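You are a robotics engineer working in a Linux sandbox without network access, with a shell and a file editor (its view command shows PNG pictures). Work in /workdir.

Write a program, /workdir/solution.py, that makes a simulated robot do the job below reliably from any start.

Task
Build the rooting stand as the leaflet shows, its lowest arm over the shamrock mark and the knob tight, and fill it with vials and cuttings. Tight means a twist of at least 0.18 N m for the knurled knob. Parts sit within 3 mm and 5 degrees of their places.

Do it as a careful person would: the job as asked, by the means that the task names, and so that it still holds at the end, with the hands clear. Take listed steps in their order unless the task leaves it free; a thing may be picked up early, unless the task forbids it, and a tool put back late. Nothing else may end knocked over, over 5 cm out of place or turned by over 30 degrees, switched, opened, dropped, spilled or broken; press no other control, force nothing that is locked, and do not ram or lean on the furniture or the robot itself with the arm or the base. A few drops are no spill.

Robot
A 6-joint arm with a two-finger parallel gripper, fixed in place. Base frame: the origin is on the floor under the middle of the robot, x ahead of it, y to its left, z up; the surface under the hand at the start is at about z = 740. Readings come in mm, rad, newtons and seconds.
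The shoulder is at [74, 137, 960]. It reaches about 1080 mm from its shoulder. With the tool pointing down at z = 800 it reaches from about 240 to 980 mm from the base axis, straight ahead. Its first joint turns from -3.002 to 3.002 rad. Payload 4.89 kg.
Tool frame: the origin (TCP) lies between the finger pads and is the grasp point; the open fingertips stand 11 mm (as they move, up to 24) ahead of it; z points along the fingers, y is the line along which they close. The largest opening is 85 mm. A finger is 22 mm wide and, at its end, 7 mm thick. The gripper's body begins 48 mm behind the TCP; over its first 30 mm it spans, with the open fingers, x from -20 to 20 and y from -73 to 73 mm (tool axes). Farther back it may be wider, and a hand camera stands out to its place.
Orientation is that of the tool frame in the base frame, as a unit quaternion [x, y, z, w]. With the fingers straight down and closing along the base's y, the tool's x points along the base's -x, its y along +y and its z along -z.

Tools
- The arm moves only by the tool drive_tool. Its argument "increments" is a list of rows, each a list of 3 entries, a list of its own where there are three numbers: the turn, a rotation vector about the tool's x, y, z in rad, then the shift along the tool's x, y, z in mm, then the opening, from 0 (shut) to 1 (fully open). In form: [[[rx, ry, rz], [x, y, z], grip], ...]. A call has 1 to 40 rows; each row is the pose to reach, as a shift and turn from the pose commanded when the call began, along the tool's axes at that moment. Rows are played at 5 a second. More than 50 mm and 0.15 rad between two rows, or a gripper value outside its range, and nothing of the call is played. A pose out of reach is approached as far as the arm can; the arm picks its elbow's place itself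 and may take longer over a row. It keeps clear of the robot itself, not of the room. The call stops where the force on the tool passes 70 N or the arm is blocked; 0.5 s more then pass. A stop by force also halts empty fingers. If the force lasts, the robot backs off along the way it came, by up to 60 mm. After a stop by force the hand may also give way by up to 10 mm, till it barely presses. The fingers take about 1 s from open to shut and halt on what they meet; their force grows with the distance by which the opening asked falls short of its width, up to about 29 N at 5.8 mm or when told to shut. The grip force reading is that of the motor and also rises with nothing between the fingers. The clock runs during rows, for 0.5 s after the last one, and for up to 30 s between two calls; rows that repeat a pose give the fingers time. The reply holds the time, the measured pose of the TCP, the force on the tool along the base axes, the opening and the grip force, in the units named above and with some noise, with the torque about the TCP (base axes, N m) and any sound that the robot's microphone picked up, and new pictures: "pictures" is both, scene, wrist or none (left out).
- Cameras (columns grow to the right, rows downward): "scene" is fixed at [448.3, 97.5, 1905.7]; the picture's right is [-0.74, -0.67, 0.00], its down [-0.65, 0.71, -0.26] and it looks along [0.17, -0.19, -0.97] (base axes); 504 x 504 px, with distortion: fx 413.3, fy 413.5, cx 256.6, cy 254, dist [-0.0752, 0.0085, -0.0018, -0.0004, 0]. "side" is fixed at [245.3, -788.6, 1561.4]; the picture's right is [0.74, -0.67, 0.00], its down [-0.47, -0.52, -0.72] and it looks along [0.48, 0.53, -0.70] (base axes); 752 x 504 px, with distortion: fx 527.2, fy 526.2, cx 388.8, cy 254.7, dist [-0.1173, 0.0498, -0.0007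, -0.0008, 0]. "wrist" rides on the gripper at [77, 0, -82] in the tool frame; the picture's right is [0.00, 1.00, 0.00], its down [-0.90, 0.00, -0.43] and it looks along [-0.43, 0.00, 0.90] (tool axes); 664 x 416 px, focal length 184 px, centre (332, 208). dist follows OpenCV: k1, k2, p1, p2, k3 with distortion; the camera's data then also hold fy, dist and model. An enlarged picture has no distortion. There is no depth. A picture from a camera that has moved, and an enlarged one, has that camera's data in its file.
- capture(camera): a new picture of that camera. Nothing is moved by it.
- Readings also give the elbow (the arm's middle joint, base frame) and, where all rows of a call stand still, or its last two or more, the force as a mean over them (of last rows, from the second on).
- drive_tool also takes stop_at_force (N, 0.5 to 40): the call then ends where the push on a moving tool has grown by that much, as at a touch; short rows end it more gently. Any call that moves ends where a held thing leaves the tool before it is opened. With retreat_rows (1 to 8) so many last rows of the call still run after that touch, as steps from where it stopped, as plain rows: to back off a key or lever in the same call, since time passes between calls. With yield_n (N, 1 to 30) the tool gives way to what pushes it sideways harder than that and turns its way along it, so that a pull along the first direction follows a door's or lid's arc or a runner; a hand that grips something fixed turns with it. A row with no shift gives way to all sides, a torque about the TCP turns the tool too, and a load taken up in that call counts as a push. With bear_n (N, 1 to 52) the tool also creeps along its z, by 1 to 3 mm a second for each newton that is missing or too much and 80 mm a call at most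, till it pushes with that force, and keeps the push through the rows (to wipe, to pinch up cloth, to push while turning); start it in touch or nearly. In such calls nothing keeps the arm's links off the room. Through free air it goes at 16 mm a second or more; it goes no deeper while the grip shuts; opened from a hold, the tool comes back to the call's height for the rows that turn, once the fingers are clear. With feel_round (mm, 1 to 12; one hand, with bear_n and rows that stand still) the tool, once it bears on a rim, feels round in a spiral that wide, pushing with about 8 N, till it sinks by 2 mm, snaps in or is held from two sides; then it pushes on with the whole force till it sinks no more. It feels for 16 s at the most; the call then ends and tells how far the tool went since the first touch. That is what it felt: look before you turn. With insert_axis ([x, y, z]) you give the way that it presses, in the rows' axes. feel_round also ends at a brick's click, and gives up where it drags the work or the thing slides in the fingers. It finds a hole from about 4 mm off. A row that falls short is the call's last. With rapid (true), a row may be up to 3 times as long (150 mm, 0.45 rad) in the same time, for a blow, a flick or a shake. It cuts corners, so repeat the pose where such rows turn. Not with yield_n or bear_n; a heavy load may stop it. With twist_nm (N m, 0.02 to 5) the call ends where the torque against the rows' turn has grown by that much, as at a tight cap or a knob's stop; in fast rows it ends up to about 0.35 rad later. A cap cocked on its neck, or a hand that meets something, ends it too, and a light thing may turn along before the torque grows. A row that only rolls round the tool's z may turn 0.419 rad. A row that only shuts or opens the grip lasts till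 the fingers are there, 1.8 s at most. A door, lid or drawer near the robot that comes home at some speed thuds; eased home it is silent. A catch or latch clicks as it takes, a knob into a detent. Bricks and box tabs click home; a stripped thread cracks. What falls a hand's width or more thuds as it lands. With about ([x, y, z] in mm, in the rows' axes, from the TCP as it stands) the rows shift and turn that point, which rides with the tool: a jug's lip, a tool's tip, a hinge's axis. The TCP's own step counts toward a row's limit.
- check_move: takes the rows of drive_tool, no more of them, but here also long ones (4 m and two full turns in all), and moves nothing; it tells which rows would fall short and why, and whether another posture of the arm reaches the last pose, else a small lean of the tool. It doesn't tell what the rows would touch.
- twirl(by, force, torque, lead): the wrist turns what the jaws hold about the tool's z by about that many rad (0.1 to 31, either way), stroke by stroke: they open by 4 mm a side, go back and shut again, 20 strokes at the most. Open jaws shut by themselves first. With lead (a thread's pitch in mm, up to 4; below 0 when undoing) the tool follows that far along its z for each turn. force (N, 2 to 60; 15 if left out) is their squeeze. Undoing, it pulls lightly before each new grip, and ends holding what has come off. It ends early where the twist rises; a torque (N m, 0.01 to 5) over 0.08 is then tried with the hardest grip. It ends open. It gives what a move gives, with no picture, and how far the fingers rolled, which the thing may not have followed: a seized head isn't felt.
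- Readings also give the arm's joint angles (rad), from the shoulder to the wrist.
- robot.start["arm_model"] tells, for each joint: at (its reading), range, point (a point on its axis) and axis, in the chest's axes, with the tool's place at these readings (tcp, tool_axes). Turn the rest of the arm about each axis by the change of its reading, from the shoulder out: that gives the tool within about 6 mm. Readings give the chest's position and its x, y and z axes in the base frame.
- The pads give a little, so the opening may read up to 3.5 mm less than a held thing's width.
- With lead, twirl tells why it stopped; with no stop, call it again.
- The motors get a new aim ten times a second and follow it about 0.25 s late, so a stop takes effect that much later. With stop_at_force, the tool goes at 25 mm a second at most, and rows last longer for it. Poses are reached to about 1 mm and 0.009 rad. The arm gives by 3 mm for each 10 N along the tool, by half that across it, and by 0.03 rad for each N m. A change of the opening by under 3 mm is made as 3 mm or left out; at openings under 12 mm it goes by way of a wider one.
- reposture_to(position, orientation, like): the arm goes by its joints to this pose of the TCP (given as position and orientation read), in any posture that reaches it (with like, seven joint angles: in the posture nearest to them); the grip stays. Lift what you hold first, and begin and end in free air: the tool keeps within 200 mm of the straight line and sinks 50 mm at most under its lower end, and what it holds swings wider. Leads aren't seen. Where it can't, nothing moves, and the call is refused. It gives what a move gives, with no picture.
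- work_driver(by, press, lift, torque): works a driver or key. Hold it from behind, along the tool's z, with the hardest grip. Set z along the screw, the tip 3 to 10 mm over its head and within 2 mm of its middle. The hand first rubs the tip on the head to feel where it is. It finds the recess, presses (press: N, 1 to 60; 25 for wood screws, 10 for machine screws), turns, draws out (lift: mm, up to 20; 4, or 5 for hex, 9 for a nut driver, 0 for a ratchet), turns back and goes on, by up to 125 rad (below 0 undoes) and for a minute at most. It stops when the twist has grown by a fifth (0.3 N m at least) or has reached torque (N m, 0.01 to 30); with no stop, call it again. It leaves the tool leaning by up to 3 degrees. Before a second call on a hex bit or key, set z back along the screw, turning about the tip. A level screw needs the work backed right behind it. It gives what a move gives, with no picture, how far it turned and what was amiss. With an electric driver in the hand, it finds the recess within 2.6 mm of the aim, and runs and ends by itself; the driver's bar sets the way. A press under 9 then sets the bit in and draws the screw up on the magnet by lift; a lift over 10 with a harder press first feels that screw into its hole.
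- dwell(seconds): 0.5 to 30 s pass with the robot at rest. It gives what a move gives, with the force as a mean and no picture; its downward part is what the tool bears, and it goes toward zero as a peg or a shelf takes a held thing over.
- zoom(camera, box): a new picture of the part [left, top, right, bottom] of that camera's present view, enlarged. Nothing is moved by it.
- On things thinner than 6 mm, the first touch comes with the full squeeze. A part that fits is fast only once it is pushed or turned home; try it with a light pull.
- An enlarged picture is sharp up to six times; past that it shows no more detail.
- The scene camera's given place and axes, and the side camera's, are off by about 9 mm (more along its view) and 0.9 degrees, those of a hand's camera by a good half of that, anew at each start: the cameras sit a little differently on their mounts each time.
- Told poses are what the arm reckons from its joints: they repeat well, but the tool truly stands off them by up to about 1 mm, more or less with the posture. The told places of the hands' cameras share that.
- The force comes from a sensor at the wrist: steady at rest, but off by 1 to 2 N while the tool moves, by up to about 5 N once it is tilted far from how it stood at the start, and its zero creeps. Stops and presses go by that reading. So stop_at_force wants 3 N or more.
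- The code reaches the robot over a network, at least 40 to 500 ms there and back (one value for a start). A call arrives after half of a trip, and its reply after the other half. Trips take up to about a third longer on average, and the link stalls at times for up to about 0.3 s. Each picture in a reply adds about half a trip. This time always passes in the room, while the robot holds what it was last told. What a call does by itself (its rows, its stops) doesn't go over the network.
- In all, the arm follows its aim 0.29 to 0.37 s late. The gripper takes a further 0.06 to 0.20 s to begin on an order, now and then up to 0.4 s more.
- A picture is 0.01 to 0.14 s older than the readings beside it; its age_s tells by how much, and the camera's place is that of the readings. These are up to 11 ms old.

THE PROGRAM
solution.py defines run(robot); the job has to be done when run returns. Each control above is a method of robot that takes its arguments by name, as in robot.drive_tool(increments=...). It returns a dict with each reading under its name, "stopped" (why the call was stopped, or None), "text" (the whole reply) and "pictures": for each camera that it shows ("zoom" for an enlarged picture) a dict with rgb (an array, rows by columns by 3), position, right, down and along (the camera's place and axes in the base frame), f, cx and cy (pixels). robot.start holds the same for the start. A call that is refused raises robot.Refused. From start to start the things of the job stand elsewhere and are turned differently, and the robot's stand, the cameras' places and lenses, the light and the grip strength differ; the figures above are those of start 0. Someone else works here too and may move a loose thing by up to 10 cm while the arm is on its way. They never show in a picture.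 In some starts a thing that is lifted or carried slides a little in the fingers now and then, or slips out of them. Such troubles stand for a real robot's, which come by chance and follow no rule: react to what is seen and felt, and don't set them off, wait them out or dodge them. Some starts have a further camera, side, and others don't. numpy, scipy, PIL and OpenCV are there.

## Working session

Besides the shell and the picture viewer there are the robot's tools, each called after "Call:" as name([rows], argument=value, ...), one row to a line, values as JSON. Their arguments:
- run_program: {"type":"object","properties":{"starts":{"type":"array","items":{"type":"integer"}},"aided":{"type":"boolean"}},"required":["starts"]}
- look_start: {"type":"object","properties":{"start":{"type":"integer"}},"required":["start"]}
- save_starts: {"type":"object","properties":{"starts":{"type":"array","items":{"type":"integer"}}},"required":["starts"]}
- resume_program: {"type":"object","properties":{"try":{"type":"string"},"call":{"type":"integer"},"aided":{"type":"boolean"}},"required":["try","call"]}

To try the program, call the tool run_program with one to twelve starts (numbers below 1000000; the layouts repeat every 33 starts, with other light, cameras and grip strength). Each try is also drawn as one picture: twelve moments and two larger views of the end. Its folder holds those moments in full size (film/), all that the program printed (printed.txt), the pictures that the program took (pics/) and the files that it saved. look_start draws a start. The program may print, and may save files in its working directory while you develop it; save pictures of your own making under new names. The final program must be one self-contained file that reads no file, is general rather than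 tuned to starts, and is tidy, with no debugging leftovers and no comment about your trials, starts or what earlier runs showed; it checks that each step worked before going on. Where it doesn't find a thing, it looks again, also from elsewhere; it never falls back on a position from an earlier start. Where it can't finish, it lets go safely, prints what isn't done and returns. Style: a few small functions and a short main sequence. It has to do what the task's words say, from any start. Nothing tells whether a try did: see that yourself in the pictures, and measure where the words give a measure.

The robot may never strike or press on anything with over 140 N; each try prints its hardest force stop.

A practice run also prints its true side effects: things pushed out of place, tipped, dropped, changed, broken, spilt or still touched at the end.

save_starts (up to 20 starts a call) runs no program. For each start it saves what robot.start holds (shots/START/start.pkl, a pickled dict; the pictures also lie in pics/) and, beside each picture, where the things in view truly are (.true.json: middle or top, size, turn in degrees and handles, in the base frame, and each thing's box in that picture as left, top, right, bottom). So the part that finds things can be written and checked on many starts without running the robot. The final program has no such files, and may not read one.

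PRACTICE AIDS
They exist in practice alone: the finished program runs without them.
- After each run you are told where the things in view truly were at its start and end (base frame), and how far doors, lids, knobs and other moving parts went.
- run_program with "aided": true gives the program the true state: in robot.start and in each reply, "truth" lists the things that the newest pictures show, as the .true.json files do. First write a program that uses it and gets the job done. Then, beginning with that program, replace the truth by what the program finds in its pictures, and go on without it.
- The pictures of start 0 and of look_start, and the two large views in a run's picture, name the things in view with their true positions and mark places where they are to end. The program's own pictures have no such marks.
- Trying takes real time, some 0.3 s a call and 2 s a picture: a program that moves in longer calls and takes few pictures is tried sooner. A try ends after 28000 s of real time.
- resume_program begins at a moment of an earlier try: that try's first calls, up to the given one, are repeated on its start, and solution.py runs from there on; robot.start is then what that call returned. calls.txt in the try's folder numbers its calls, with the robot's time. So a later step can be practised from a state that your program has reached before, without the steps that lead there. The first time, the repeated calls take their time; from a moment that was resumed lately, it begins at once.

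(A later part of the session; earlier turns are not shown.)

```bash
cd /workdir && cat dev/p5_hand.py dev/p6_bench.py
```

```text
# ---------------------------------------------------------------- moving

OPEN = 85.0
SPARE = 14.0    # how much wider than a thing the fingers open
CHANCE = np.random.default_rng(0)


class Setback(Exception):
    """A step went wrong in a way that a fresh look and another try may mend."""


class Blocked(Setback):
    """The hand did not get where it was sent."""


class Unfinished(Exception):
    """The job cannot be finished."""


def line(start, end, step):
    """Poses on the straight way to end, no more than step mm apart."""
    move = unscrew(inv(start) @ end)
    count = int(max(norm(move[:3]) / step, norm(move[3:]) * 330 / step)) + 1
    return [start @ screw(move * k / count) for k in range(1, count + 1)]


def hand_spheres(opening):
    """The hand as spheres (x, y, z, radius) in the tool frame, with a little to spare except at the pads."""
    tip, half = fingertip(opening), opening / 2
    finger = [(x, half + 3.5, tip - back, 3.5) for x in (-8, 0, 8) for back in (3, 9, 16, 23, 30)]
    finger += [(x, half + out, tip - back, 8) for x in (-7, 7) for out, back in ((8, 30), (9, 40), (17, 44), (24, 52))]
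    finger += [(x, half * share + 12, tip * share - 77 + 32 * share, 9) for x in (-12, 12) for share in (0.3, 0.6, 0.85)]
    finger += [(0, 0.6 * half + 38, 0.5 * tip - 58, 16), (0, 58, -70 - half / 3, 16), (0, 36, -82, 22)]
    body = [(0, 0, z, 42) for z in (-105, -130, -155)] + [(0, 0, z, 57) for z in (-190, -228, -262)]
    body += [(80, 0, -90, 25), (52, 0, -106, 22)] + [(-47, y, z, 20) for y in (-8, 8) for z in (-77, -103)]
    return np.array(finger + [(x, -y, z, r) for x, y, z, r in finger] + body)


FOREARM = np.array([(0, -3, z, 64) for z in range(-375, 0, 25)] + [(0, y, 0, 80) for y in (0, 50)]
                   + [(0, y, -392, 84) for y in (0, 70, 140)])
WRIST = np.array([(-15, 0, 0, 66), (25, 0, 0, 66), (60, 0, 0, 58), (0, -40, 0, 68)])


class Hand:
    """The robot's controls in terms of tool poses.

    The load is the held thing, posed in the tool frame; lost is a thing that has left the fingers, where it did so.
    """

    def __init__(self, robot):
        self.robot, self.arm, self.camera = robot, Kinematics(robot.start), Camera()
        self.opening, self.load, self.lost = OPEN, None, None
        self.note(robot.start)

    def note(self, reply):
        self.pose = screw(np.r_[reply["position"], Rotation.from_quat(reply["orientation"]).as_rotvec()])
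        self.width, self.squeeze = reply["width"], reply["finger_force"]
        self.force, self.twist = np.array(reply["force"]), reply["wrist_torque"][2]
        press = reply.get("text", "").partition("hardest press")[2][:40]  # dev
        if press != getattr(self, "press", ""): self.press = press; trace("PRESS", press); print("PRESS", press)  # dev
        return reply

    @property
    def held(self):
        """The load in the base frame, as a list of one thing or none."""
        return [Thing(self.load.kind, self.pose @ self.load.pose)] if self.load else []

    @property
    def span(self):
        return self.width if self.load else self.opening

    def drive(self, moves, **options):
        rows = [[move[3:].tolist(), move[:3].tolist(), self.opening / OPEN] for move in moves]
        try:
            return self.note(self.robot.drive_tool(increments=rows, **options))
        except self.robot.Refused as refusal:
            raise Blocked(f"a move was refused: {refusal}") from None

    def play(self, poses, **options):
        """Drives through poses; returns why it was stopped, or None."""
        tolerance = 9
        for _ in range(20):
            moves = [unscrew(inv(self.pose) @ pose) for pose in poses[:40]]
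            moves = moves[:1] + list(itertools.takewhile(lambda move: norm(move[3:]) < 2.5, moves[1:]))
            idle, reply = self.force, self.drive(moves, **options)
            misses = np.array([unscrew(inv(pose) @ self.pose) for pose in poses[:len(moves)]])
            miss, alarm = misses[-1], "left the tool" in str(reply["stopped"])
            trace("  play", len(moves), *options.values(), reply["position"], "miss", miss[:3], np.degrees(miss[3:]), "F", self.force, "T", reply["wrist_torque"], "w", self.width, self.squeeze, "t", reply["clock"], reply["stopped"] or "", reply.get("sound") or "")  # dev
            if self.load and self.load.kind not in CUTTINGS and self.width < self.opening + 2:
                self.unload()
                raise Setback("it slipped out")
            if self.load and alarm:
                self.measure_load()
                nearest = norm(misses * (1, 1, 1, 330, 330, 330), axis=1).argmin()
                poses = [*line(self.pose, poses[nearest], 30), *poses[nearest + 1:]]
            elif reply["stopped"]:
                return reply["stopped"]
            elif norm(miss[:3]) < 4 and norm(miss[3:]) < 0.03:
                poses = poses[len(moves):]
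                if not len(poses):
                    return None
            elif norm(self.force - idle) > 8:
                self.drive([miss * min(1, 0.3 * norm(self.force - idle) / norm(miss[:3]), 0.1 / norm(miss[3:]))] * 2)
                break
            elif norm(miss[:3]) < tolerance:
                poses, tolerance = poses[len(moves) - 1:], 0
            else:
                break
        trace("SHORT", reply["text"].split("chest axes")[-1][50:].replace("\n", " | "))  # dev
        return "fell short"

    def glide(self, path):
        if self.play([*path, path[-1], path[-1]]):
            raise Blocked("the way was blocked")

    def move(self, *poses, step=30):
        """Straight moves through free air."""
        self.glide([pose for start, end in zip((self.pose, *poses), poses) for pose in line(start, end, step)])

    def feel(self, pose, step, force):
        """A straight move that ends at a touch; returns whether it did."""
        return bool(self.play(line(self.pose, pose, step), stop_at_force=force))

    def unload(self):
        """Gives up the load; the fingers open with the next move."""
        self.lost, self.load, self.opening = self.held[0], None, min(self.opening + 9 + SPARE, OPEN)

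    def set_fingers(self, opening):
        self.opening = opening
        for _ in range(3):
            before = self.width
            self.play([self.pose] * 3)
            if abs(self.width - before) < 1:
                break

    def pinch(self, opening):
        """Closes on something soft, a little further each time, until it is just felt; else opens again."""
        wide, least = self.opening, opening - 1.5
        for _ in range(6):
            self.opening = opening
            self.play([self.pose] * 3)
            squeezes = [self.note(self.robot.dwell(seconds=0.5))["finger_force"] for _ in range(6)]
            arrived = self.width < opening + 1.2
            trace("pinch", opening, self.width, squeezes)  # dev
            if arrived and np.mean(squeezes) > 0.4:
                return
            self.set_fingers(wide)
            opening = max(opening - 0.5 * arrived, least)

    def measure_load(self, views=()):
        """Corrects the held thing's pose in the fingers, where it may have slid or swung."""
        views, (start,) = views or [self.shoot(self.pose[:3, 3], 30, True)], self.held

        def refit(pose, slack, reaches):
            return fit(Thing(start.kind, pose), views, slack, reaches=reaches, held=True)

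        best = refit(start.pose, (2, 0.3, 2, 0.5, 2 if start.kind in CUTTINGS else 0.8, 0.5), (3, 2, 1))
        narrow = best.support  # dev
        if best.support < 0.6:
            guesses = [refit(shift(z=-drop) @ self.pose @ turn("y", swing) @ self.load.pose, (5, 0.5, 5, 2, 12, 2), (8, 4, 2, 1))
                       for drop, swing in ((0, 0), (7, 0), (0, -15), (0, 15))]
            rival = max(guesses, key=lambda guess: guess.support)
            best = rival if rival.support > max(best.support + 0.12, 0.55) else best
        change = unscrew(inv(self.pose) @ best.pose @ inv(self.load.pose))  # dev
        trace("load", narrow, best.support, (inv(self.pose) @ best.pose - self.load.pose)[:3, 3], np.degrees(change[3:]))  # dev
        if best.support > 0.3:
            self.load.pose = inv(self.pose) @ best.pose
        elif self.squeeze < 0.6:
            self.unload()
            raise Setback("the fingers are empty")

    def sees(self, tool, points, screens):
        """The share of some points that the camera would see from a tool pose, past the gripper and its load."""
        view = View(self.robot.start["pictures"]["wrist"], self.camera, tool, self.span)
        return unhidden(view, points, [*screens, *(Thing(load.kind, tool @ self.load.pose) for load in self.held)]).mean()

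    def shoot(self, centre=None, radius=None, fingers=False):
        """A view of a ball of some radius and perhaps of what the fingers hold, or else of all that lies ahead."""
        box, size = np.array([132.0, 0, 532, 250]), np.array([664, 416])
        if centre is not None:
            corners, focal = [], self.robot.start["pictures"]["wrist"]["f"]
            for middle, reach in [(centre, radius)] + [(apply(self.pose, 14 * UP)[0], 38)] * fingers:
                local = apply(inv(self.pose @ self.camera.mount), middle)[0]
                depth = max(local[2], 1)
                corners += [focal * (local[:2] + side * reach * norm(local) / depth) / depth for side in (-1, 1)]
            half = size / 2 * np.clip((np.ptp(corners, axis=0) / size).max(), 1 / 6, 1)
            middle = np.clip((np.min(corners, 0) + np.max(corners, 0) + size) / 2, half, size - half)
            box = np.r_[middle - half, middle + half]
        picture = self.robot.zoom(camera="wrist", box=box.tolist())["pictures"]["zoom"]
        keep(picture, self)  # dev
        return View(picture, self.camera, self.pose, self.width)


class Room:
    """The free room among some things, above a floor."""

    def __init__(self, arm, things, floor):
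        self.arm, self.floor = arm, floor
        self.tree = cKDTree(np.vstack([np.zeros((1, 3))] + [thing.cloud for thing in things]), 32, balanced_tree=False)

    def gaps(self, tools, opening, load=None):
        """For tool poses: the least gap (negative where blocked or out of reach), and how awkward each is."""
        angles, hand = self.arm.joints(tools), hand_spheres(opening)
        if load is not None:
            points = np.unique((load.cloud / 8).round(), axis=0) * 8
            hand = np.vstack([hand, np.insert(points, 3, 5, axis=1)])
        heights = tools[:, 2, :3] @ hand[:, :3].T + tools[:, 2, 3:] - hand[:, 3] - self.floor
        least, cost = np.where(np.isnan(angles[:, 0]), -99, heights.min(1)), np.zeros(len(tools))
        free = least > -2
        if free.any():
            parts = (FOREARM, WRIST, hand)
            centres = np.hstack([apply(frame, part[:, :3]) for frame, part in zip(self.arm.frames(angles[free]), parts)])
            radii, gaps = np.vstack(parts)[:, 3], centres[..., 2] - self.floor
            for group, reach in ((radii < 10, 32), (radii >= 10, 110)):
                gaps[:, group] = np.minimum(gaps[:, group], self.tree.query(centres[:, group], distance_upper_bound=reach)[0])
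            least[free] = (gaps - radii).min(1)
            crowding = np.clip(1 - (gaps - radii) / np.clip(2 * radii, 5, 30), 0, 2) ** 3
            cost[free] = crowding.sum(1) + 2 * self.arm.strain(angles[free])
        return least, cost

    def cost(self, stages, gap):
        """How awkward tool poses are, summed over stages of (poses, opening); infinite where the gap is too small."""
        total = np.zeros(len(stages[0][0]))
        for tools, opening in stages:
            alive = np.isfinite(total)
            least, cost = self.gaps(tools[alive], opening)
            total[alive] += np.where(least > gap, cost / len(stages), np.inf)
        return total

    def swing(self, start, end, step):
        """Poses no more than step mm apart: straight on where that needs no turn, else as the joints would go."""
        ends = self.arm.joints(np.array([start, end]))
        straight = np.allclose(start[:3, :3], end[:3, :3]) and np.isfinite(self.arm.joints(np.array(line(start, end, 10)))).all()
        if straight or np.isnan(ends).any():
            return np.array(line(start, end, step))
        poses = self.arm.frames(np.linspace(*ends, 200))[2]
        moves = inv(poses[:-1]) @ poses[1:]
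        way = np.maximum(norm(moves[:, :3, 3], axis=1), 330 * Rotation.from_matrix(moves[:, :3, :3]).magnitude())
        way = np.r_[0, np.cumsum(way + 1e-9)]
        shares = np.interp(np.linspace(0, way[-1], int(way[-1] / step) + 2), way, np.linspace(0, 1, 200))[1:]
        return self.arm.frames(ends[0] + np.outer(shares, ends[1] - ends[0]))[2]

    def through(self, stops, step):
        return np.vstack([stops[:1], *(self.swing(a, b, step) for a, b in zip(stops, stops[1:]) if not np.allclose(a, b))])

    def lifted(self, pose, height):
        """A pose raised to a height, straight up if the arm can reach that."""
        rise, inward = max(height - pose[2, 3], 0), (self.arm.shoulder - pose[:3, 3]) * (1, 1, 0)
        options = [shift(*rise * UP + share * inward) @ pose for share in (0, 0.05, -0.1, 0.1, -0.2, 0.2, 0.3)]
        return next((option for option in options if not np.isnan(self.arm.joints(option)).any()), pose)

    def route(self, start, end, opening, load, headroom):
        """A path from start to end: up, across above headroom and down, bent at random where that is too tight."""
        ends = np.array([start, end])
        end_gaps = self.gaps(ends, opening, load)[0]

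        def rated(stops):
            path = self.through(stops, 10)
            gaps, away = self.gaps(path, opening, load)[0], norm(path[:, None, :3, 3] - ends[:, :3, 3], axis=2)
            lack = np.minimum(0.9 * end_gaps.clip(-6) - 1 + 0.1 * away, 25).min(1) - gaps
            return (lack.clip(0, 45) ** 2).sum() + (headroom - stops[2:4, 2, 3]).clip(0).sum(), gaps.min(), stops

        best = (np.inf,)
        for trial in range(300):
            if trial < 8:
                stops = np.array([start, start, *(self.lifted(pose, headroom + 50 * trial) for pose in ends), end, end])
            else:
                stops, size = best[2].copy(), CHANCE.choice((12, 30, 70))
                stops[CHANCE.integers(1, 5)] @= screw(CHANCE.normal(size=6) * np.repeat((size, size / 400), 3))
            best = min(best, rated(stops), key=lambda rating: rating[0])
            if best[0] <= trial / 2:
                break
        trace("  route", trial, best[0], best[1], end_gaps) if trial > 7 else 0  # dev
        if best[1] < min(end_gaps.min() - 1.5, 1):
            raise Blocked("there is no free way")
        return self.through(best[2], 45)


# ---------------------------------------------------------------- keeping track of the table

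RACKS = ("tall rack", "low rack")
PARTS = ("arm", "collar", "washer", "sleeve", "spacer", "knob", "vial")
LEAFLET_TOP = 260


class Bench:
    """What is known of the table: the stand (foot first), the loose things and the leaflet."""

    def __init__(self, hand):
        self.hand, self.level, self.stand, self.loose, self.boards, self.failed = hand, 740.0, [], [], None, []
        scene = hand.robot.start["pictures"]["scene"]
        aim = scene["position"] + np.multiply(scene["along"], (self.level - scene["position"][2]) / scene["along"][2])
        self.facing = np.clip(bearing(aim - hand.arm.shoulder), -62, 62)
        self.centre, self.sways = self.polar(self.facing, 600, 0)[:3, 3], itertools.cycle((0, 9, -9, 20, -20))

    @property
    def things(self):
        return [*self.stand, *self.loose, *(self.boards or ())]

    @property
    def screens(self):
        return self.things + self.hand.held

    @property
    def firm(self):
        """The stand's parts that keep their shape and place; arms droop until the knob clamps them."""
        clamped = any(part.kind == "knob" for part in self.stand)
        return [part for part in self.stand if part.kind not in CUTTINGS and (clamped or part.kind != "arm")]

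    def room(self, without=None):
        floor = self.level + (LEAFLET_TOP if self.boards is None else 0)
        return Room(self.hand.arm, [thing for thing in self.things if thing is not without], floor)

    def neighbours(self, things):
        """The other parts and cuttings that lie close to some things, the nearest first."""
        around = Room(self.hand.arm, things, self.level).tree
        gaps = {other: around.query(other.cloud)[0].min() for other in self.loose if other.kind not in RACKS}
        return [other for other in sorted(gaps, key=gaps.get) if gaps[other] < 50 and other not in things]

    def distrust(self, tools):
        """A cost for tool poses near those that have failed."""
        total = np.zeros(len(tools))
        for pose in self.failed:
            near = norm(tools[:, :3, 3] - pose[:3, 3], axis=1) < 25
            total += 2.0 * near * ramp((tools[:, :3, :3] * pose[:3, :3]).sum((1, 2)), 2.8, 0.3)
        return total

    def polar(self, azimuth, radius, height):
        return shift(*self.hand.arm.shoulder[:2], self.level + height) @ turn("z", azimuth) @ shift(radius)

    def first_free(self, poses, gap=5):
        """The first of some poses at which the hand stands free, or None."""
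        gaps = self.room().gaps(np.array(poses), self.hand.span, self.hand.load)[0]
        return poses[np.argmax(gaps > gap)] if gaps.max() > gap else None

    def vantage(self, options, points, gap, screens=()):
        """Of some poses, each with a cost, the free one that best shows the points, or None."""
        options = sorted(options, key=lambda option: option[1] - 200 * self.hand.sees(option[0], points, screens))
        return self.first_free([pose for pose, _ in options], gap)

    def travel(self, pose):
        """Goes to a pose; a long way leads over whatever may have been put on the table meanwhile."""
        hand = self.hand
        hang = max([55] + [hand.pose[2, 3] - thing.cloud[:, 2].min() for thing in hand.held])
        tallest = SHAPES["foot" if len(self.stand) == 1 else "vial"].high[2]
        far = norm(pose[:2, 3] - hand.pose[:2, 3]) > 110
        hand.glide(self.room().route(hand.pose, pose, hand.span, hand.load, self.level + (tallest + hang + 20) * far))

    def visit(self, poses, *aim):
        """Views from those of the poses that can be reached."""
        views = []
        for pose in poses:
            if self.first_free([pose]) is not None:
                with contextlib.suppress(Blocked):
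                    self.travel(pose)
                    views.append(self.hand.shoot(*aim))
        if not views:
            raise Setback("there is no place to look from")
        return views

    def survey_views(self):
        """Views of the whole table, from other places each time."""
        facing = self.facing + next(self.sways)
        rings = ((480, 180, 0, (-51, -17, 17, 51)), (720, 180, -5, (46, 23, 0, -23, -46)),
                 (800, 20, 10, (-40, -20, 0, 20, 40)))
        return self.visit([self.polar(facing + azimuth, radius, 370) @ pointing(heading, tilt)
                           for radius, heading, tilt, azimuths in rings for azimuth in azimuths])

    def round_views(self, centre, distance, radius, count=6):
        """Views of a centre, with the camera aimed at it from several sides."""
        azimuth, poses = bearing(centre - self.hand.arm.shoulder), []
        for heading, tilts in ((60, (45, 60)), (90, (0, 25)), (135, (-5, -20)), (180, (0, -20)), (270, (0, 25)), (300, (45, 60))):
            lenses = pointing(azimuth + heading, np.array(tilts)) @ self.hand.camera.mount
            lenses[:, :3, 3] = centre - distance * lenses[:, :3, 2]
            poses.append(self.first_free(lenses @ inv(self.hand.camera.mount)))
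        poses = [pose for pose in poses if pose is not None]
        return self.visit([poses[k] for k in np.unique(np.arange(count) * len(poses) // count) if poses], centre, radius)

    def learn_grey(self, views, centre):
        points = centre + np.insert(np.stack(grid(*[np.arange(-250, 250, 8.0)] * 2), -1), 2, 0, axis=1)[None]
        self.hand.camera.grey = np.median(np.vstack([tint(view.sample(points))[view.shows(points)] for view in views]), 0)

    def get_bearings(self):
        """Finds the foot and the camera's true place, then maps everything."""
        hand = self.hand
        hand.set_fingers(OPEN)
        views = self.survey_views()
        self.learn_grey(views, self.centre)
        foot = find_foot(Patch(views, self.centre, 600, self.level))
        if foot is None:
            raise Setback("the foot is not to be seen")
        close = self.round_views(foot.middle, 335, 125)
        self.learn_grey(close, foot.pose[:3, 3])
        foot = find_foot(Patch(close, foot.middle, 220, self.level)) or foot
        for some in (close, close + views):
            calibrate(hand.camera, foot, some)
        fit(foot, close, (3, 3, 1, 0.01, 0.01, 3), reaches=(2, 1))
        trace("calibrated", foot.support, foot.pose[:3, 3], unscrew(inv(Camera().mount) @ hand.camera.mount), "facing", self.facing)  # dev
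        if foot.support < 0.65:
            raise Setback("the foot's pictures do not agree")
        self.level, self.stand = foot.pose[2, 3], [foot]
        self.boards = [board for board in [find_leaflet(views + close, self.level)] if board]
        self.map(views + close, self.centre, 720)

    def map(self, views, centre, radius):
        """Replaces what is known of the loose things within a square."""
        whole = radius > 500
        self.loose = [thing for thing in self.loose if abs(thing.middle - centre)[:2].max() > radius - 50
                      or thing.kind in RACKS and not whole and self.is_there([thing], views)]
        patch = Patch(views, centre, radius, self.level, self.boards)
        for kinds in (RACKS, PARTS, CUTTINGS):
            self.loose += detect(kinds, patch, self.things)
        if whole:
            self.spots = patch.points[::10, ::10][ndimage.minimum_filter(patch.grey, 45)[::10, ::10] > 0.5]
        trace("map", [(thing.kind, thing.middle.round(), round(thing.support, 2)) for thing in self.things if abs(thing.middle - centre)[:2].max() < radius])  # dev

    def is_there(self, parts, views):
        """False if the views show that a thing, made of these parts, has gone from its place."""
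        sure = np.hstack([measure(part, view, set(self.screens) - {part}, 2.5)[3] for part in parts for view in views])
        return len(sure) < 30 or sure.mean() > 0.35

    def stand_is_there(self, views):
        return self.is_there([part for part in self.stand if part.kind in ("foot", "arm")], views)

    def rescan(self, centre):
        """Looks anew at what lies around a place."""
        centre = np.r_[centre[:2], self.level]
        views = self.round_views(centre, 380, 230, 4)
        if not self.stand_is_there(views):
            self.find_stand()
        self.map(views, centre, 210)

    def survey(self):
        """Looks anew at the whole table."""
        views = self.survey_views()
        if not self.stand_is_there(views):
            self.find_stand()
        self.map(views, self.centre, 720)

    def find_stand(self):
        """Finds the stand after it has been moved."""
        views = self.round_views(self.stand[0].middle, 400, 210)
        foot = find_foot(Patch(views, self.stand[0].middle, 260, self.level, self.hand.held), self.stand)
        if foot is None or foot.support < 0.5:
            raise Setback("the stand is not to be seen")
        move = foot.pose @ inv(self.stand[0].pose)
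        trace("stand moved", foot.support, foot.pose[:3, 3], unscrew(inv(self.stand[0].pose) @ foot.pose))  # dev
        for part in self.stand:
            part.pose = move @ part.pose

    def check_stand(self, unmoved):
        """Unless the stand is in place, finds it and calls for a new plan."""
        if not unmoved:
            self.find_stand()
            raise Setback("the stand has been moved")

    def refit_stand(self, views):
        """Corrects small errors in the stand's pose; tells whether it then matches the views."""
        (foot, *firm), before = self.firm, self.stand[0].pose
        fit(foot, views, (3, 3, 0.3, 0.01, 0.01, 0.7), self.screens, (6, 3, 2, 1), firm)
        for part in set(self.stand[1:]) - set(firm):
            part.pose = foot.pose @ inv(before) @ part.pose
        trace("stand", foot.support, unscrew(inv(before) @ foot.pose)[:3], np.degrees(unscrew(inv(before) @ foot.pose)[5]))  # dev
        return foot.support > 0.18
```

```bash
cd /workdir && cat dev/p7_plan.py dev/p8_act.py
```

```text
# ---------------------------------------------------------------- choosing grips

BACK = 45.0     # how far from a thing the hand stands before and after gripping it
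DETOUR = 12.0   # the cost of putting a thing down for another grip


def pad_chord(grip, width, wall):
    """How much of the wall's line of contact is sure to lie on the pads."""
    heights = np.arange(wall[0], wall[1], 0.25)
    lines = np.stack(np.broadcast_arrays(np.array([[-1.0], [1.0]]), 0, heights), -1)
    x, _, z = np.moveaxis(apply(inv(grip), lines), -1, 0)
    return 0.25 * ((abs(x) < 11) & (z < fingertip(width)) & (z > fingertip(width) - 36)).all(0).sum()


def arm_spots(askew):
    """Where the fingers may close on an arm, squarely or askew, and at what cost."""
    if not askew:
        return [(shift(place), place / 40) for place in range(0, 61, 15)]
    return [(shift(36 + place, place * skew / 165) @ turn("z", skew), abs(skew) / 5)
            for place in (-26, 0, 26) for skew in (-60, -45, -30, -15, 15, 30, 45, 60) if place or abs(skew) < 60]


class Hold:
    """The grips for a kind of thing as tool poses in its frame, the best first.

    The pads close across width on the wall between two heights, their lowest corner at one of the given heights.
    A cutting's soft plug is only just squeezed. Grips that are askew only serve to fetch an arm closer.
    """

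    def __init__(self, kind, width, wall, heights, best_tilts, spare=SPARE, askew=False):
        self.width, self.opening, self.askew, options = width, width + spare, askew, []
        self.shut = width - (1.3 if kind in CUTTINGS else 9)
        self.spins = turn("z", np.arange(0, 360, 360 if kind == "arm" else 12))
        for tilt, height, depth in itertools.product(range(-126, 127, 9), heights, (0, -3, -6, 4)):
            side = 1 if tilt >= 0 else -1
            corner = shift(side * (min(0.23 * (abs(tilt) - 48), 9) + depth), 0, height)
            grip = corner @ pointing(0, tilt) @ shift(11 * side, 0, -fingertip(width))
            chord, cost = pad_chord(grip, width, wall), abs(np.subtract(best_tilts, tilt)).min() / 50
            if kind == "arm" and depth == 0:
                options += [(spot @ turn("z", way) @ grip, cost + extra) for spot, extra in arm_spots(askew) for way in (0, 180)]
            elif kind != "arm" and chord >= 3:
                options.append((grip, cost + 8 / min(chord, 12) + ((depth / 3) ** 2 if kind in CUTTINGS else abs(depth) / 8)))
        grips, costs = map(np.array, zip(*options))
        spheres = hand_spheres(self.opening if askew else width)
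        squeeze = spheres[:, 3] - cKDTree(SHAPES[kind].cloud).query(apply(grips, spheres[:, :3]))[0]
        costs += np.clip(squeeze - 0.7, 0, None).sum(1) / 3
        self.grips, self.costs = grips[np.argsort(costs)], np.sort(costs)


GRIPS = {"collar": (44, (0, 6.5), [1.5], [54]), "washer": (31.6, (1, 8), [1.5], [45]),
         "spacer": (28, (1, 15), [3], [50]), "sleeve": (28, (1, 39), [14, 24], [54]),
         "knob": (31.6, (0, 17), [6], [0]), "arm": (35.6, (0, 12), [1.5], [45]), "vial": (30, (60, 72), [62], [0]),
         "spider": (26, (0, 13.5), [2], [-72, 85]), "purple": (26, (0, 13.5), [2], [-72, 85])}
HOLDS = {kind: Hold(kind, *grip) for kind, grip in GRIPS.items()}
REVERSIBLE = ("sleeve", "spacer", "washer", "arm")


class Step:
    """A thing to put on the stand: its seat on an earlier step's thing, and how far above the seat it comes free."""

    def __init__(self, kind, host, seat, way):
        self.kind, self.host, self.seat, self.way = kind, host, seat, way
        self.thing, self.tries = None, 0

    @property
    def target(self):
        return self.host.thing.pose @ self.seat


def raised(poses, height):
    return shift(z=height) @ poses


def backed(poses, way=BACK):
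    return poses @ shift(z=-way)


def frames_of(thing):
    """The poses that describe a thing equally well; the first spin has the y axis level."""
    poses = [thing.pose]
    if thing.kind in REVERSIBLE and thing.pose[2, 2] < 0.7:
        poses.append(thing.pose @ shift(z=thing.shape.high[2]) @ turn("x", 180))
    if thing.kind != "arm":
        poses = [pose @ turn("z", bearing(pose[2, :2])) for pose in poses]
    return np.vstack([pose @ HOLDS[thing.kind].spins for pose in poses])


def holds_for(kind):
    """The usual grips, then those of last resort."""
    yield HOLDS[kind]
    yield Hold(kind, *GRIPS[kind], spare=6)
    if kind == "arm":
        yield Hold(kind, *GRIPS[kind][:2], [3], [45], spare=49, askew=True)


def pick_costs(bench, room, hold, tools, gap=0.3):
    stages = [(tools, hold.width)] + [(backed(tools, way), hold.opening) for way in (0, 20, BACK)]
    return room.cost(stages + [(raised(tools, height), hold.width) for height in (20, BACK)], gap) + bench.distrust(tools)


def place_costs(bench, room, step, tools, gap=0.3):
    width = HOLDS[step.kind].width
    stages = [(raised(tools, height), width) for height in np.linspace(0, step.way + 15, 3 + int(step.way / 40))]
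    costs = room.cost(stages + [(backed(tools, way), width + SPARE) for way in (0, 20, BACK)], gap)
    if step.kind == "knob":
        costs[(norm(tools[:, :2, 3] - step.target[:2, 3], axis=1) > 2.5) | (tools[:, 2, 2] > -0.997)] = np.inf
    return costs + bench.distrust(tools)


def pairs(frames, grips):
    return (frames[:, None] @ grips).reshape(-1, 4, 4)


def choose_pick(bench, things, hold, step):
    """The cost, thing, frame and grip of the best way to take one of some things, for a step or for none."""
    room, best, placing = bench.room(), (np.inf, None, None, None), np.zeros(1)
    rooms = [bench.room(without=thing) for thing in things]
    for first in range(0, len(hold.grips), 10):
        grips, costs = hold.grips[first:first + 10], hold.costs[first:first + 10]
        if costs[0] + 1 > best[0]:
            break
        if step:
            placing = place_costs(bench, room, step, pairs(step.target @ hold.spins, grips)).reshape(-1, len(grips)).min(0)
        for thing, around in zip(things, rooms):
            frames = frames_of(thing)
            totals = pick_costs(bench, around, hold, pairs(frames, grips)).reshape(-1, len(grips))
            totals += costs + np.minimum(placing, DETOUR) + 20 * max(0.7 - thing.support, 0)
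            i, j = np.unravel_index(totals.argmin(), totals.shape)
            if totals[i, j] < best[0]:
                best = (totals[i, j], thing, frames[i], grips[j])
                note = (thing.kind, thing.middle.round(), "cost", best[0], "grip", costs[j], "place", placing[j % len(placing)], "tilt", round(bearing([-grips[j, 2, 2], grips[j, 2, 0]])), "at", grips[j, :3, 3].round())  # dev
    if best[1]: trace("choice", *note)  # dev
    return best


# ---------------------------------------------------------------- handling things

TIGHT = 0.18    # N m
PITCH = 2.0


def second_look(bench, thing, tool):
    """A pose above and behind a tool pose that shows a thing well and from another angle, or None."""
    def sight(pose):
        ray = thing.middle - (pose @ bench.hand.camera.mount)[:3, 3]
        return ray / norm(ray)

    options = []
    for (rise, back), x, y in itertools.product(((80, 0), (50, 40), (0, 80), (0, 40)), (-70, 0), (-100, -50, 0, 50, 100)):
        pose = raised(tool @ shift(x, y, -back), rise)
        options.append((pose, -200 * min(norm(sight(pose) - sight(tool)), 0.45) - rise / 3))
    points = np.vstack([solid.corners for solid in thing.shape.solids if solid.crisp])
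    return bench.vantage(options, apply(thing.pose, points[::3]), 20, set(bench.things) - {thing})


def home_in(bench, thing, grip, hold):
    """Brings the open hand in front of a loose thing, measuring its pose on the way."""
    hand, before, views = bench.hand, thing.middle, []
    hover = second_look(bench, thing, backed(thing.pose @ grip))
    near = [other for other in bench.loose if other.kind not in CUTTINGS and norm(other.middle - before) < 120]
    for stop, radius, reaches in ((hover, 120, (6, 3, 1)), (None, thing.shape.radius + 10, (4, 2, 1))):
        bench.travel(backed(thing.pose @ grip) if stop is None else stop)
        views.append(hand.shoot(thing.middle, radius))
        settle(thing, views, bench.things, bench.level, reaches)
        doubtful = [other for other in {thing, *near} if not in_place(other, views[-1], bench.things)]
        trace("homing", thing.support, thing not in doubtful, thing.middle - before, [other.kind for other in doubtful if not bench.is_there([other], views[-1:])])  # dev
        if (thing in doubtful or norm(thing.middle - before) > 8
                or not all(bench.is_there([other], views[-1:]) for other in doubtful)):
            bench.rescan(before)
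            raise Setback("things are not where they were")
        if np.isinf(pick_costs(bench, bench.room(without=thing), hold, thing.pose @ grip[None], -0.7)):
            raise Setback("the grip is not free after all")


def take(bench, thing, grip, hold):
    """Grips a loose thing and lifts it."""
    hand = bench.hand
    bench.failed.append(thing.pose @ grip)
    hand.opening = hold.opening
    home_in(bench, thing, grip, hold)
    tool = thing.pose @ grip
    hand.move(backed(tool, 30))
    hand.feel(tool, 4, 5)
    if norm(hand.pose[:3, 3] - tool[:3, 3]) < 3:
        (hand.pinch if thing.kind in CUTTINGS else hand.set_fingers)(hold.shut)
    if not -5.5 < hand.width - hold.width < (30 if hold.askew else 3):
        hand.set_fingers(hold.opening)
        hand.move(backed(hand.pose), step=10)
        bench.rescan(thing.middle)
        raise Setback("the grip missed")
    bench.loose.remove(thing)
    hand.load = Thing(thing.kind, inv(hand.pose) @ thing.pose)
    if hold.askew:
        hand.load.pose @= shift(*grip[:2, 3]) @ turn("z", bearing(grip[:2, 1]) % 180 - 90) @ shift(-grip[0, 3])
    hand.feel(raised(hand.pose, BACK), 5, 12)
    hand.measure_load()
    bench.failed.pop()


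def fetch(bench, step):
    """Takes up a thing for a step, or else one that lies in its way."""
    wanted = [thing for thing in bench.loose if thing.kind == step.kind]
    direct = ((wanted, hold, None if hold.askew else step) for hold in holds_for(step.kind))
    aside = (([other], HOLDS[other.kind], None) for other in bench.neighbours(wanted))
    for things, hold, purpose in itertools.chain(direct, aside):
        _, thing, frame, grip = choose_pick(bench, things, hold, purpose)
        if thing is not None:
            thing.pose, step.tries = frame, 2 if purpose else 0
            return take(bench, thing, grip, hold)
    bench.survey()
    raise Setback("none is to be seen or reached")


def let_go(hand):
    if hand.load:
        hand.unload()
    hand.set_fingers(hand.opening)
    hand.move(backed(hand.pose), step=10)


def put_down(bench):
    """Lays the held thing on a free spot within easy reach."""
    hand, room, kind = bench.hand, bench.room(), bench.hand.load.kind
    clear = room.tree.query(bench.spots)[0]
    spots = bench.spots[np.argsort(abs(norm(bench.spots - hand.arm.shoulder, axis=1) - 600) - 2 * np.minimum(clear, 130))]
    frames, costs = [], []
    for (k, tilt), drop in itertools.product(enumerate(RESTS.get(kind, (83,))), (0, 4, 8)):
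        spins = HOLDS[kind].spins if tilt % 180 else np.eye(4)[None]
        frames.append(pairs(pairs(shift(*spots[:40:8].T), turn("z", np.arange(0, 360, 30))),
                            raised(resting(kind, tilt), drop) @ spins))
        costs += [3 * k + drop] * len(frames[-1])
    frames = np.vstack(frames)
    costs = costs + pick_costs(bench, room, HOLDS[kind], frames @ inv(hand.load.pose))
    trace("put down", kind, frames[costs.argmin()][:3, 3], costs.min())  # dev
    if np.isinf(costs.min()):
        raise Setback("there is no way to put it down")
    tool = frames[costs.argmin()] @ inv(hand.load.pose)
    bench.travel(raised(tool, BACK))
    hand.feel(raised(tool, -12), 3, 4)
    let_go(hand)


def seating(bench, step):
    """The best tool pose that puts the held thing on its seat, or None."""
    tools = step.target @ HOLDS[step.kind].spins @ inv(bench.hand.load.pose)
    turning = 3 - (tools[:, :3, :3] * bench.hand.pose[:3, :3]).sum((1, 2))
    costs = place_costs(bench, bench.room(), step, tools, -1.9) + 0.1 * turning
    return tools[costs.argmin()] if np.isfinite(costs.min()) else None


def line_up(bench, step, tool):
    """Carries the held thing over its seat and measures both."""
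    hand, foot, host = bench.hand, bench.stand[0], step.host.thing
    rise = max(part.cloud[:, 2].max() for part in bench.stand) + 20 - Thing(step.kind, step.target).cloud[:, 2].min()
    if rise > step.way + 35 and bench.first_free([raised(tool, rise)]) is not None:
        bench.travel(raised(tool, rise))
        bench.check_stand(bench.stand_is_there([hand.shoot(foot.middle, 130)]))
    entry, sides = apply(step.target, circle(12, step.way + SHAPES[step.kind].low[2])), []
    for side in (-45, 45):
        options = [(raised(tool, step.way + up) @ shift(0, side, -back), abs(up - 20) + back)
                   for up in (-10, 20, 45, 70, 110) for back in (20, 60, 100)]
        sides.append(bench.vantage(options, entry, 15))
    sides = [pose for pose in sides if pose is not None] or [raised(tool, step.way + 30)]
    views = bench.visit(sides, entry.mean(0) - 30 * UP, 75, True)
    bench.check_stand(bench.stand_is_there(views) and bench.refit_stand(views))
    if host is not foot:
        before = host.pose  # dev
        fit(host, views, (1.5, 1.5, 0.5, 0.5, 0.5, 1.5), bench.screens, (3, 2, 1))
        trace("host", host.support, unscrew(inv(before) @ host.pose)[:3], np.degrees(unscrew(inv(before) @ host.pose)[3:]))  # dev
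    hand.measure_load(views)


def slide_home(hand, tool, way):
    """Lowers the held thing to the pose that seats it, giving way to what it rubs on; tells whether it got there."""
    idle, aside, delicate = hand.force, np.zeros(3), hand.load.kind in CUTTINGS
    for force in (3.5, 3.5) if delicate else (5, 5, 7, 9, 11):
        height = hand.pose[2, 3] - tool[2, 3]
        stops = [(way + 4, 5), (max(min(height, way - 26), 6), 2), (6, 5), (1.7 if delicate else -2.5, 1.2)]
        path = [hand.pose]
        for end, pace in stops:
            if end < height:
                path += line(path[-1], shift(*aside) @ raised(tool, end), pace)
        hand.play(path[1:], stop_at_force=force)
        trace("slid", hand.pose[:3, 3] - tool[:3, 3], hand.force - idle)  # dev
        if hand.pose[2, 3] - tool[2, 3] < (4 if delicate else 2):
            return True
        aside = (hand.pose[:3, 3] - tool[:3, 3] + 0.15 * (hand.force - idle)) * (1, 1, 0)
        hand.play([shift(*aside) @ raised(tool, hand.pose[2, 3] - tool[2, 3] + 1)] * 2)
    return hand.pose[2, 3] - tool[2, 3] < 4


def tighten(hand):
    """Turns the seated knob on, with a push that keeps the foot from turning along; returns the twist reached."""
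    hand.move(hand.pose @ turn("z", -70))
    twists = [hand.twist]
    hand.set_fingers(HOLDS["knob"].shut)
    while len(twists) < 17 and twists[-1] - twists[0] < TIGHT + 0.08:
        hand.drive(np.outer((0.025, 0.05, 0.075, 0.075), np.eye(6)[5]), bear_n=8)
        twists.append(hand.twist)
    trace("tighten", twists, hand.force, hand.squeeze, hand.pose[:3, 3])  # dev
    print("twist", round(max(twists) - twists[0], 2), len(twists))  # dev
    hand.set_fingers(HOLDS["knob"].opening)
    return max(twists) - twists[0]


def screw_home(hand, tool, way):
    """Sets the knob on the stud and turns it until it is tight; tells whether it got on."""
    hand.feel(raised(tool, way + 4), 4, 4)
    hand.feel(raised(tool, way - 8), 1, 4)
    if hand.pose[2, 3] - tool[2, 3] > way + 4:
        return False
    hand.unload()
    for _ in range(8):
        reply = hand.note(hand.robot.twirl(by=31, force=20, torque=0.08, lead=PITCH))
        trace("twirl", reply["text"].split("chest axes")[-1][50:].replace("\n", " | "), hand.pose[:3, 3] - tool[:3, 3])  # dev
        if reply["stopped"] and tighten(hand) > TIGHT + 0.04:
            return True
        if hand.pose[2, 3] < tool[2, 3] - 1:
            hand.move(raised(hand.pose, tool[2, 3] + 3 - hand.pose[2, 3]))
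    let_go(hand)
    raise Unfinished("the knob does not get tight")


def deliver(bench, step):
    """Puts the held thing on its seat, or else down on the table for another grip."""
    hand, tool = bench.hand, seating(bench, step) if step.tries else None
    if tool is not None:
        line_up(bench, step, tool)
        tool = seating(bench, step)
    if tool is None:
        return put_down(bench)
    step.tries -= 1
    bench.travel(raised(tool, step.way + 22))
    if not (screw_home if step.kind == "knob" else slide_home)(hand, tool, step.way):
        bench.failed.append(tool)
        hand.feel(raised(hand.pose, step.way + 25 - (hand.pose[2, 3] - tool[2, 3])), 5, 15)
        if not step.tries:
            bench.find_stand()
        raise Setback("it did not go home")
    let_go(hand)


def is_seated(bench, step, views):
    """Whether the views show the step's thing at its seat."""
    thing = fit(Thing(step.kind, step.target), views, (1.5, 1.5, 2, 3, 3, 3), set(bench.things) - {step.thing}, (4, 2, 1))
    off = unscrew(inv(step.target) @ thing.pose)
    leaves = apply(thing.pose, np.outer((25, 30, 35, 40), UP))[None]
    leafy = step.kind in CUTTINGS and vote(views, leaves, thing.shape.solids[-1].colour).mean() > 0.8
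    trace("seated", step.kind, len(views), thing.support, off[:3], np.degrees(off[3:]))  # dev
    return thing.support > (0.2 if leafy else 0.35) and norm(off[:3]) < 4


def account_for(bench, step):
    """Finds the thing that has left the fingers: on its seat, or else on the table."""
    hand, seated = bench.hand, Thing(step.kind, step.target)
    aim = seated.middle, seated.shape.radius + 20
    if norm((hand.lost.middle - seated.middle)[:2]) < 25:
        if is_seated(bench, step, [hand.shoot(*aim)]):
            step.thing = seated
        else:
            bench.stand.append(seated)
            try:
                views = bench.round_views(seated.middle, 240, 70, 4)
            finally:
                bench.stand.remove(seated)
            step.thing = seated if is_seated(bench, step, views) else None
    if step.thing:
        bench.stand.append(seated)
    else:
        bench.rescan(hand.lost.middle)
    hand.lost = None


def do_step(bench, step):
    hand, trouble = bench.hand, "no grip suits its seat"
    for attempt in range(20):
        trace("STEP", len(bench.stand) - 1, step.kind, attempt)  # dev
        try:
            if not hand.load and not hand.lost:
                fetch(bench, step)
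            if hand.load:
                deliver(bench, step)
            account_for(bench, step)
        except Setback as setback:
            trouble = setback
            trace("SETBACK", trouble)  # dev
            print(len(bench.stand) - 1, step.kind, trouble)  # dev
        if step.thing:
            return
    raise Unfinished(f"{step.kind}: {trouble}")
```

```bash
cd /workdir && cat dev/p9_job.py dev/main.py
```

```text
# ---------------------------------------------------------------- the job

# From the foot up: each part, the height of its seat over the table, and its turn from the shamrock.
STACK = (("collar", 26, 0), ("sleeve", 38, 0), ("arm", 78, 0), ("spacer", 90, 0), ("arm", 106, 90),
         ("spacer", 118, 0), ("arm", 134, 180), ("spacer", 146, 0), ("arm", 162, 270), ("washer", 174, 0),
         ("knob", 183, 0))


def leaflet_steps(foot):
    """The stack from the foot up, then a vial in each arm, then a cutting in each vial."""
    base = Step("foot", None, None, 0)
    base.thing = foot
    stack = [Step(kind, base, shift(z=height) @ turn("z", yaw), foot.shape.high[2] - height) for kind, height, yaw in STACK]
    vials = [Step("vial", arm, shift(75, 0, -48), 60) for arm in stack if arm.kind == "arm"]
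    return stack + vials + [Step(kind, vial, shift(z=72), 33) for kind, vial in zip(CUTTINGS * 2, vials)]


def explore(bench):
    """Maps the table and returns the foot."""
    for _ in range(4):
        try:
            bench.get_bearings()
            return bench.stand[0]
        except Setback as setback:
            trouble = setback
            trace("SETBACK", trouble)  # dev
    raise Unfinished(trouble)


def review(bench, steps):
    """Looks the filled stand over, and puts back any cutting that is no longer in place, and its vial."""
    views = bench.round_views(bench.stand[0].middle + 40 * UP, 330, 160)
    bench.refit_stand(views)
    for cutting in [step for step in steps if step.kind in CUTTINGS and not is_seated(bench, step, views)]:
        bench.stand = [part for part in bench.stand if part not in (cutting.thing, cutting.host.thing)]
        for step in (cutting.host, cutting):
            bench.hand.lost, step.thing = step.thing, None
            do_step(bench, step)


def withdraw(bench):
    """Lays down what is held and takes the hand clear of the table."""
    with contextlib.suppress(Setback):
        if bench.hand.load:
            put_down(bench)
    with contextlib.suppress(Setback):
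        if bench.hand.load:
            let_go(bench.hand)
        bench.travel(bench.polar(bench.facing, 480, 420) @ pointing(180, 0))


def run(robot):
    global _BENCH  # dev
    bench, steps = Bench(Hand(robot)), []
    _BENCH = bench  # dev
    try:
        steps = leaflet_steps(explore(bench))
        for step in steps:
            do_step(bench, step)
        review(bench, steps)
        print("The stand is built and filled.")
    except (Unfinished, Setback, robot.Refused) as reason:
        missing = ", ".join(step.kind for step in steps if not step.thing) or "the check of the stand"
        print(f"Stopped, as {reason}. Not done: {missing if steps else 'the whole job'}.")
    withdraw(bench)
```

```bash
cd /workdir && grep -h "twirl\|tighten" runs/035_start37/trace.txt | cut -c1-600 | head -12; echo; grep -h "twirl" runs/035_start40/trace.txt | cut -c1-700; ls dev; cat dev/t5.py; cat dev/rp.py
```

```text
1481 twirl 0]] | heard: thud | fingers rolled: 3.84 | strokes: 2 | stopped: the grip shut on nothing [-0.46, -0.13, 13.08]
1705 tighten [-0.04 -0.01 0.01 0.04 0.06 0.00 0.00 0.01 0.00 0.03 0.04 0.00 0.02 0.04 0.03 0.03 0.03] [1.5, 0.4, 8.4] 0.10 [386.0, 555.7, 946.1]
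1786 twirl 0]] | fingers rolled: 0.0 | strokes: 2 | stopped: the twist at the wrist rose to the torque asked for [1.74, -0.33, 2.78]
2010 tighten [0.00 0.01 0.02 0.02 0.01 0.02 0.05 0.04 0.03 0.03 0.04 0.06 0.04 0.03 0.02 0.04 0.03] [-0.5, -1.3, 8.5] 0.80 [388.1, 555.2, 946.0]
2073 twirl 0]] | fingers rolled: 0.017 | strokes: 2 | stopped: the twist at the wrist rose to the torque asked for [1.74, -0.33, -0.62]
2299 tighten [-0.01 0.00 0.01 0.01 0.03 0.02 0.05 0.04 0.04 -0.02 0.02 0.06 0.05 0.00 0.02 0.04 0.03] [-0.8, -0.8, 6.8] 0.70 [388.3, 554.8, 945.8]
2362 twirl 0]] | fingers rolled: 0.0 | strokes: 2 | stopped: the twist at the wrist rose to the torque asked for [1.94, 0.17, -0.22]
2573 tighten [-0.02 -0.02 0.01 0.05 0.05 0.05 0.03 0.05 0.03 0.05 0.04 0.04 0.05 0.05 0.04 0.05 0.04] [-0.6, -0.6, 6.9] 0.80 [388.2, 555.1, 946.2]
2637 twirl 0]] | fingers rolled: 0.0 | strokes: 2 | stopped: the twist at the wrist rose to the torque asked for [1.74, -0.23, -0.52]
2869 tighten [-0.02 0.03 0.03 0.03 0.05 0.03 0.05 0.00 0.00 0.05 0.03 0.07 0.05 0.00 0.01 0.03 0.04] [-1.3, -0.8, 9.1] 1.20 [387.8, 554.7, 946.0]
2932 twirl 0]] | fingers rolled: 0.017 | strokes: 2 | stopped: the twist at the wrist rose to the torque asked for [1.74, -0.43, 3.08]
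3133 tighten [-0.03 0.00 -0.01 0.01 0.02 0.03 0.03 -0.01 0.05 0.05 0.03 -0.01 0.02 0.05 0.05 -0.02 0.02] [-0.3, -0.3, 7.9] 0.40 [387.8, 554.7, 946.1]

1686 twirl 0]] | fingers rolled: 18.5 | strokes: 7 [1.28, 0.82, 7.63]
1897 twirl 0]] | fingers rolled: 15.708 | strokes: 6 [-0.02, 0.42, 4.93]
2005 twirl 0]] | fingers rolled: 6.301 | strokes: 5 | stopped: the twist at the wrist rose to the torque asked for [0.18, 0.72, 4.53]
an.py
an2.py
dbg.py
dims.py
exp_cycles.py
kin0.py
knobs.pkl
lib0.py
main.py
main_exp.py
main_knob.py
main_probe.py
main_probe2.py
main_resume.py
main_survey.py
mont.py
p0_dev.py
p1_geom.py
p2_shapes.py
p3_see.py
p4_find.py
p5_hand.py
p6_bench.py
p7_plan.py
p8_act.py
p9_job.py
picks.pkl
resume.json
resume_head.py
rp.py
show.py
solution_027.py
solution_034.py
solution_035.py
sub.py
t1.py
t10.py
t11.py
t12.py
t13.py
t14.py
t15.py
t16.py
t17.py
t18.py
t19.py
t2.py
t20.py
t21.py
t22.py
t23.py
t24.py
t25.py
t26.py
t27.py
t28.py
t29.py
t3.py
t30.py
t31.py
t32.py
t33.py
t34.py
t4.py
t5.py
t6.py
t7.py
t8.py
t9.py
t_cal.py
t_col.py
t_cork.py
t_dims.py
t_find.py
t_kin.py
t_leaf.py
t_map.py
t_sham.py
t_show.py
t_tab.py
exec(open('dev/rp.py').read())
class FakeRobot: pass
def fake_bench(run,s,rec=-1):
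    R=records(run,s); rb=FakeRobot(); rb.start=start_of(s); b=Bench(Hand(rb)); st=R[rec]['state']
    b.level=st['level']; b.stand,b.loose,b.boards=(things(st,(k,)) for k in ('stand','loose','boards'))
    for t in b.things: t.support=.8
    return b
STACK=[("collar",26,0),("sleeve",38,0),("arm",78,0),("spacer",90,0),("arm",106,90),("spacer",118,0),("arm",134,180),("spacer",146,0),("arm",162,270),("washer",174,0),("knob",183,0)]
def mksteps(foot):
    base=Step('foot',None,None,0); base.thing=foot
    st=[Step(k,base,shift(z=h)@turn('z',y),195.5-h) for k,h,y in STACK]
    vi=[Step('vial',a,shift(75,0,-48),60) for a in st if a.kind=='arm']
    return st+vi+[Step(k,v,shift(z=72),33) for k,v in zip(CUTTINGS*2,vi)]
if len(sys.argv)>1 and sys.argv[0].endswith('t5.py'):
  print({k:len(h.grips) for k,h in HOLDS.items()})
  for a in sys.argv[1:]:
    run,s=map(int,a.split(':')); b=fake_bench(run,s); out=[]; t0=time.time()
    for step in mksteps(b.stand[0]):
        log=[]; trace=lambda *a: log.append(a)
        c,t,fr,gr=choose_pick(b,step)
        if t is None: out.append(step.kind+':none'+str([(int(norm(t.middle[:2]-(60,0))),int((bearing(t.pose[:3,0 if t.kind=='arm' else 2])-bearing(t.middle-(60,0,0))+180)%360-180)) for t in b.loose if t.kind==step.kind])); step.thing=Thing(step.kind,step.target); continue
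        l=log[-1]
        c>5 and out.append('%s%d %.1f/%.1f t%d r%d'%(step.kind,len(b.stand),c,l[8],l[10],norm(t.middle[:2]-(60,0))))
        b.loose.remove(t); step.thing=Thing(step.kind,step.target); b.stand.append(step.thing)
    print(s,'%ds'%(time.time()-t0),' | '.join(out),flush=True)
import glob, os
def trace(*a): pass
def keep(*a): pass
for f in sorted(glob.glob('dev/p[1-9]_*.py'))+['dev/dbg.py']: exec(compile(open(f).read(),f,'exec'))
def records(run,s):
    R=[]
    with open(f'runs/{run:03d}_start{s}/views.pkl','rb') as f:
        while True:
            try: R.append(pickle.load(f))
            except EOFError: return R
def mkview(r,cam):
    p=dict(r['pic']); p['rgb']=cv2.imdecode(p['rgb'],1); return View(p,cam,r['tool'],r['width'])
def start_of(s): return pickle.load(open(f'shots/{s if s<20 else 0}/start.pkl','rb'))
def load(run,s):
    R=records(run,s); cam=Camera(); cam.mount,cam.grey=R[-1]['mount'],R[-1]['grey']
    return R,cam,[mkview(r,cam) for r in R]
def things(st,keys=('stand','loose','boards')): return [Thing(k,p) for key in keys for k,p in st[key]]
def truth(s):
    T={}
    for f in glob.glob(f'shots/{s%33}/pics/*.true.json'):
        for t in json.load(open(f))['things']: T[(t['name'],round(t['centre'][0]/10),round(t['centre'][1]/10))]=t
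    return list(T.values())
```

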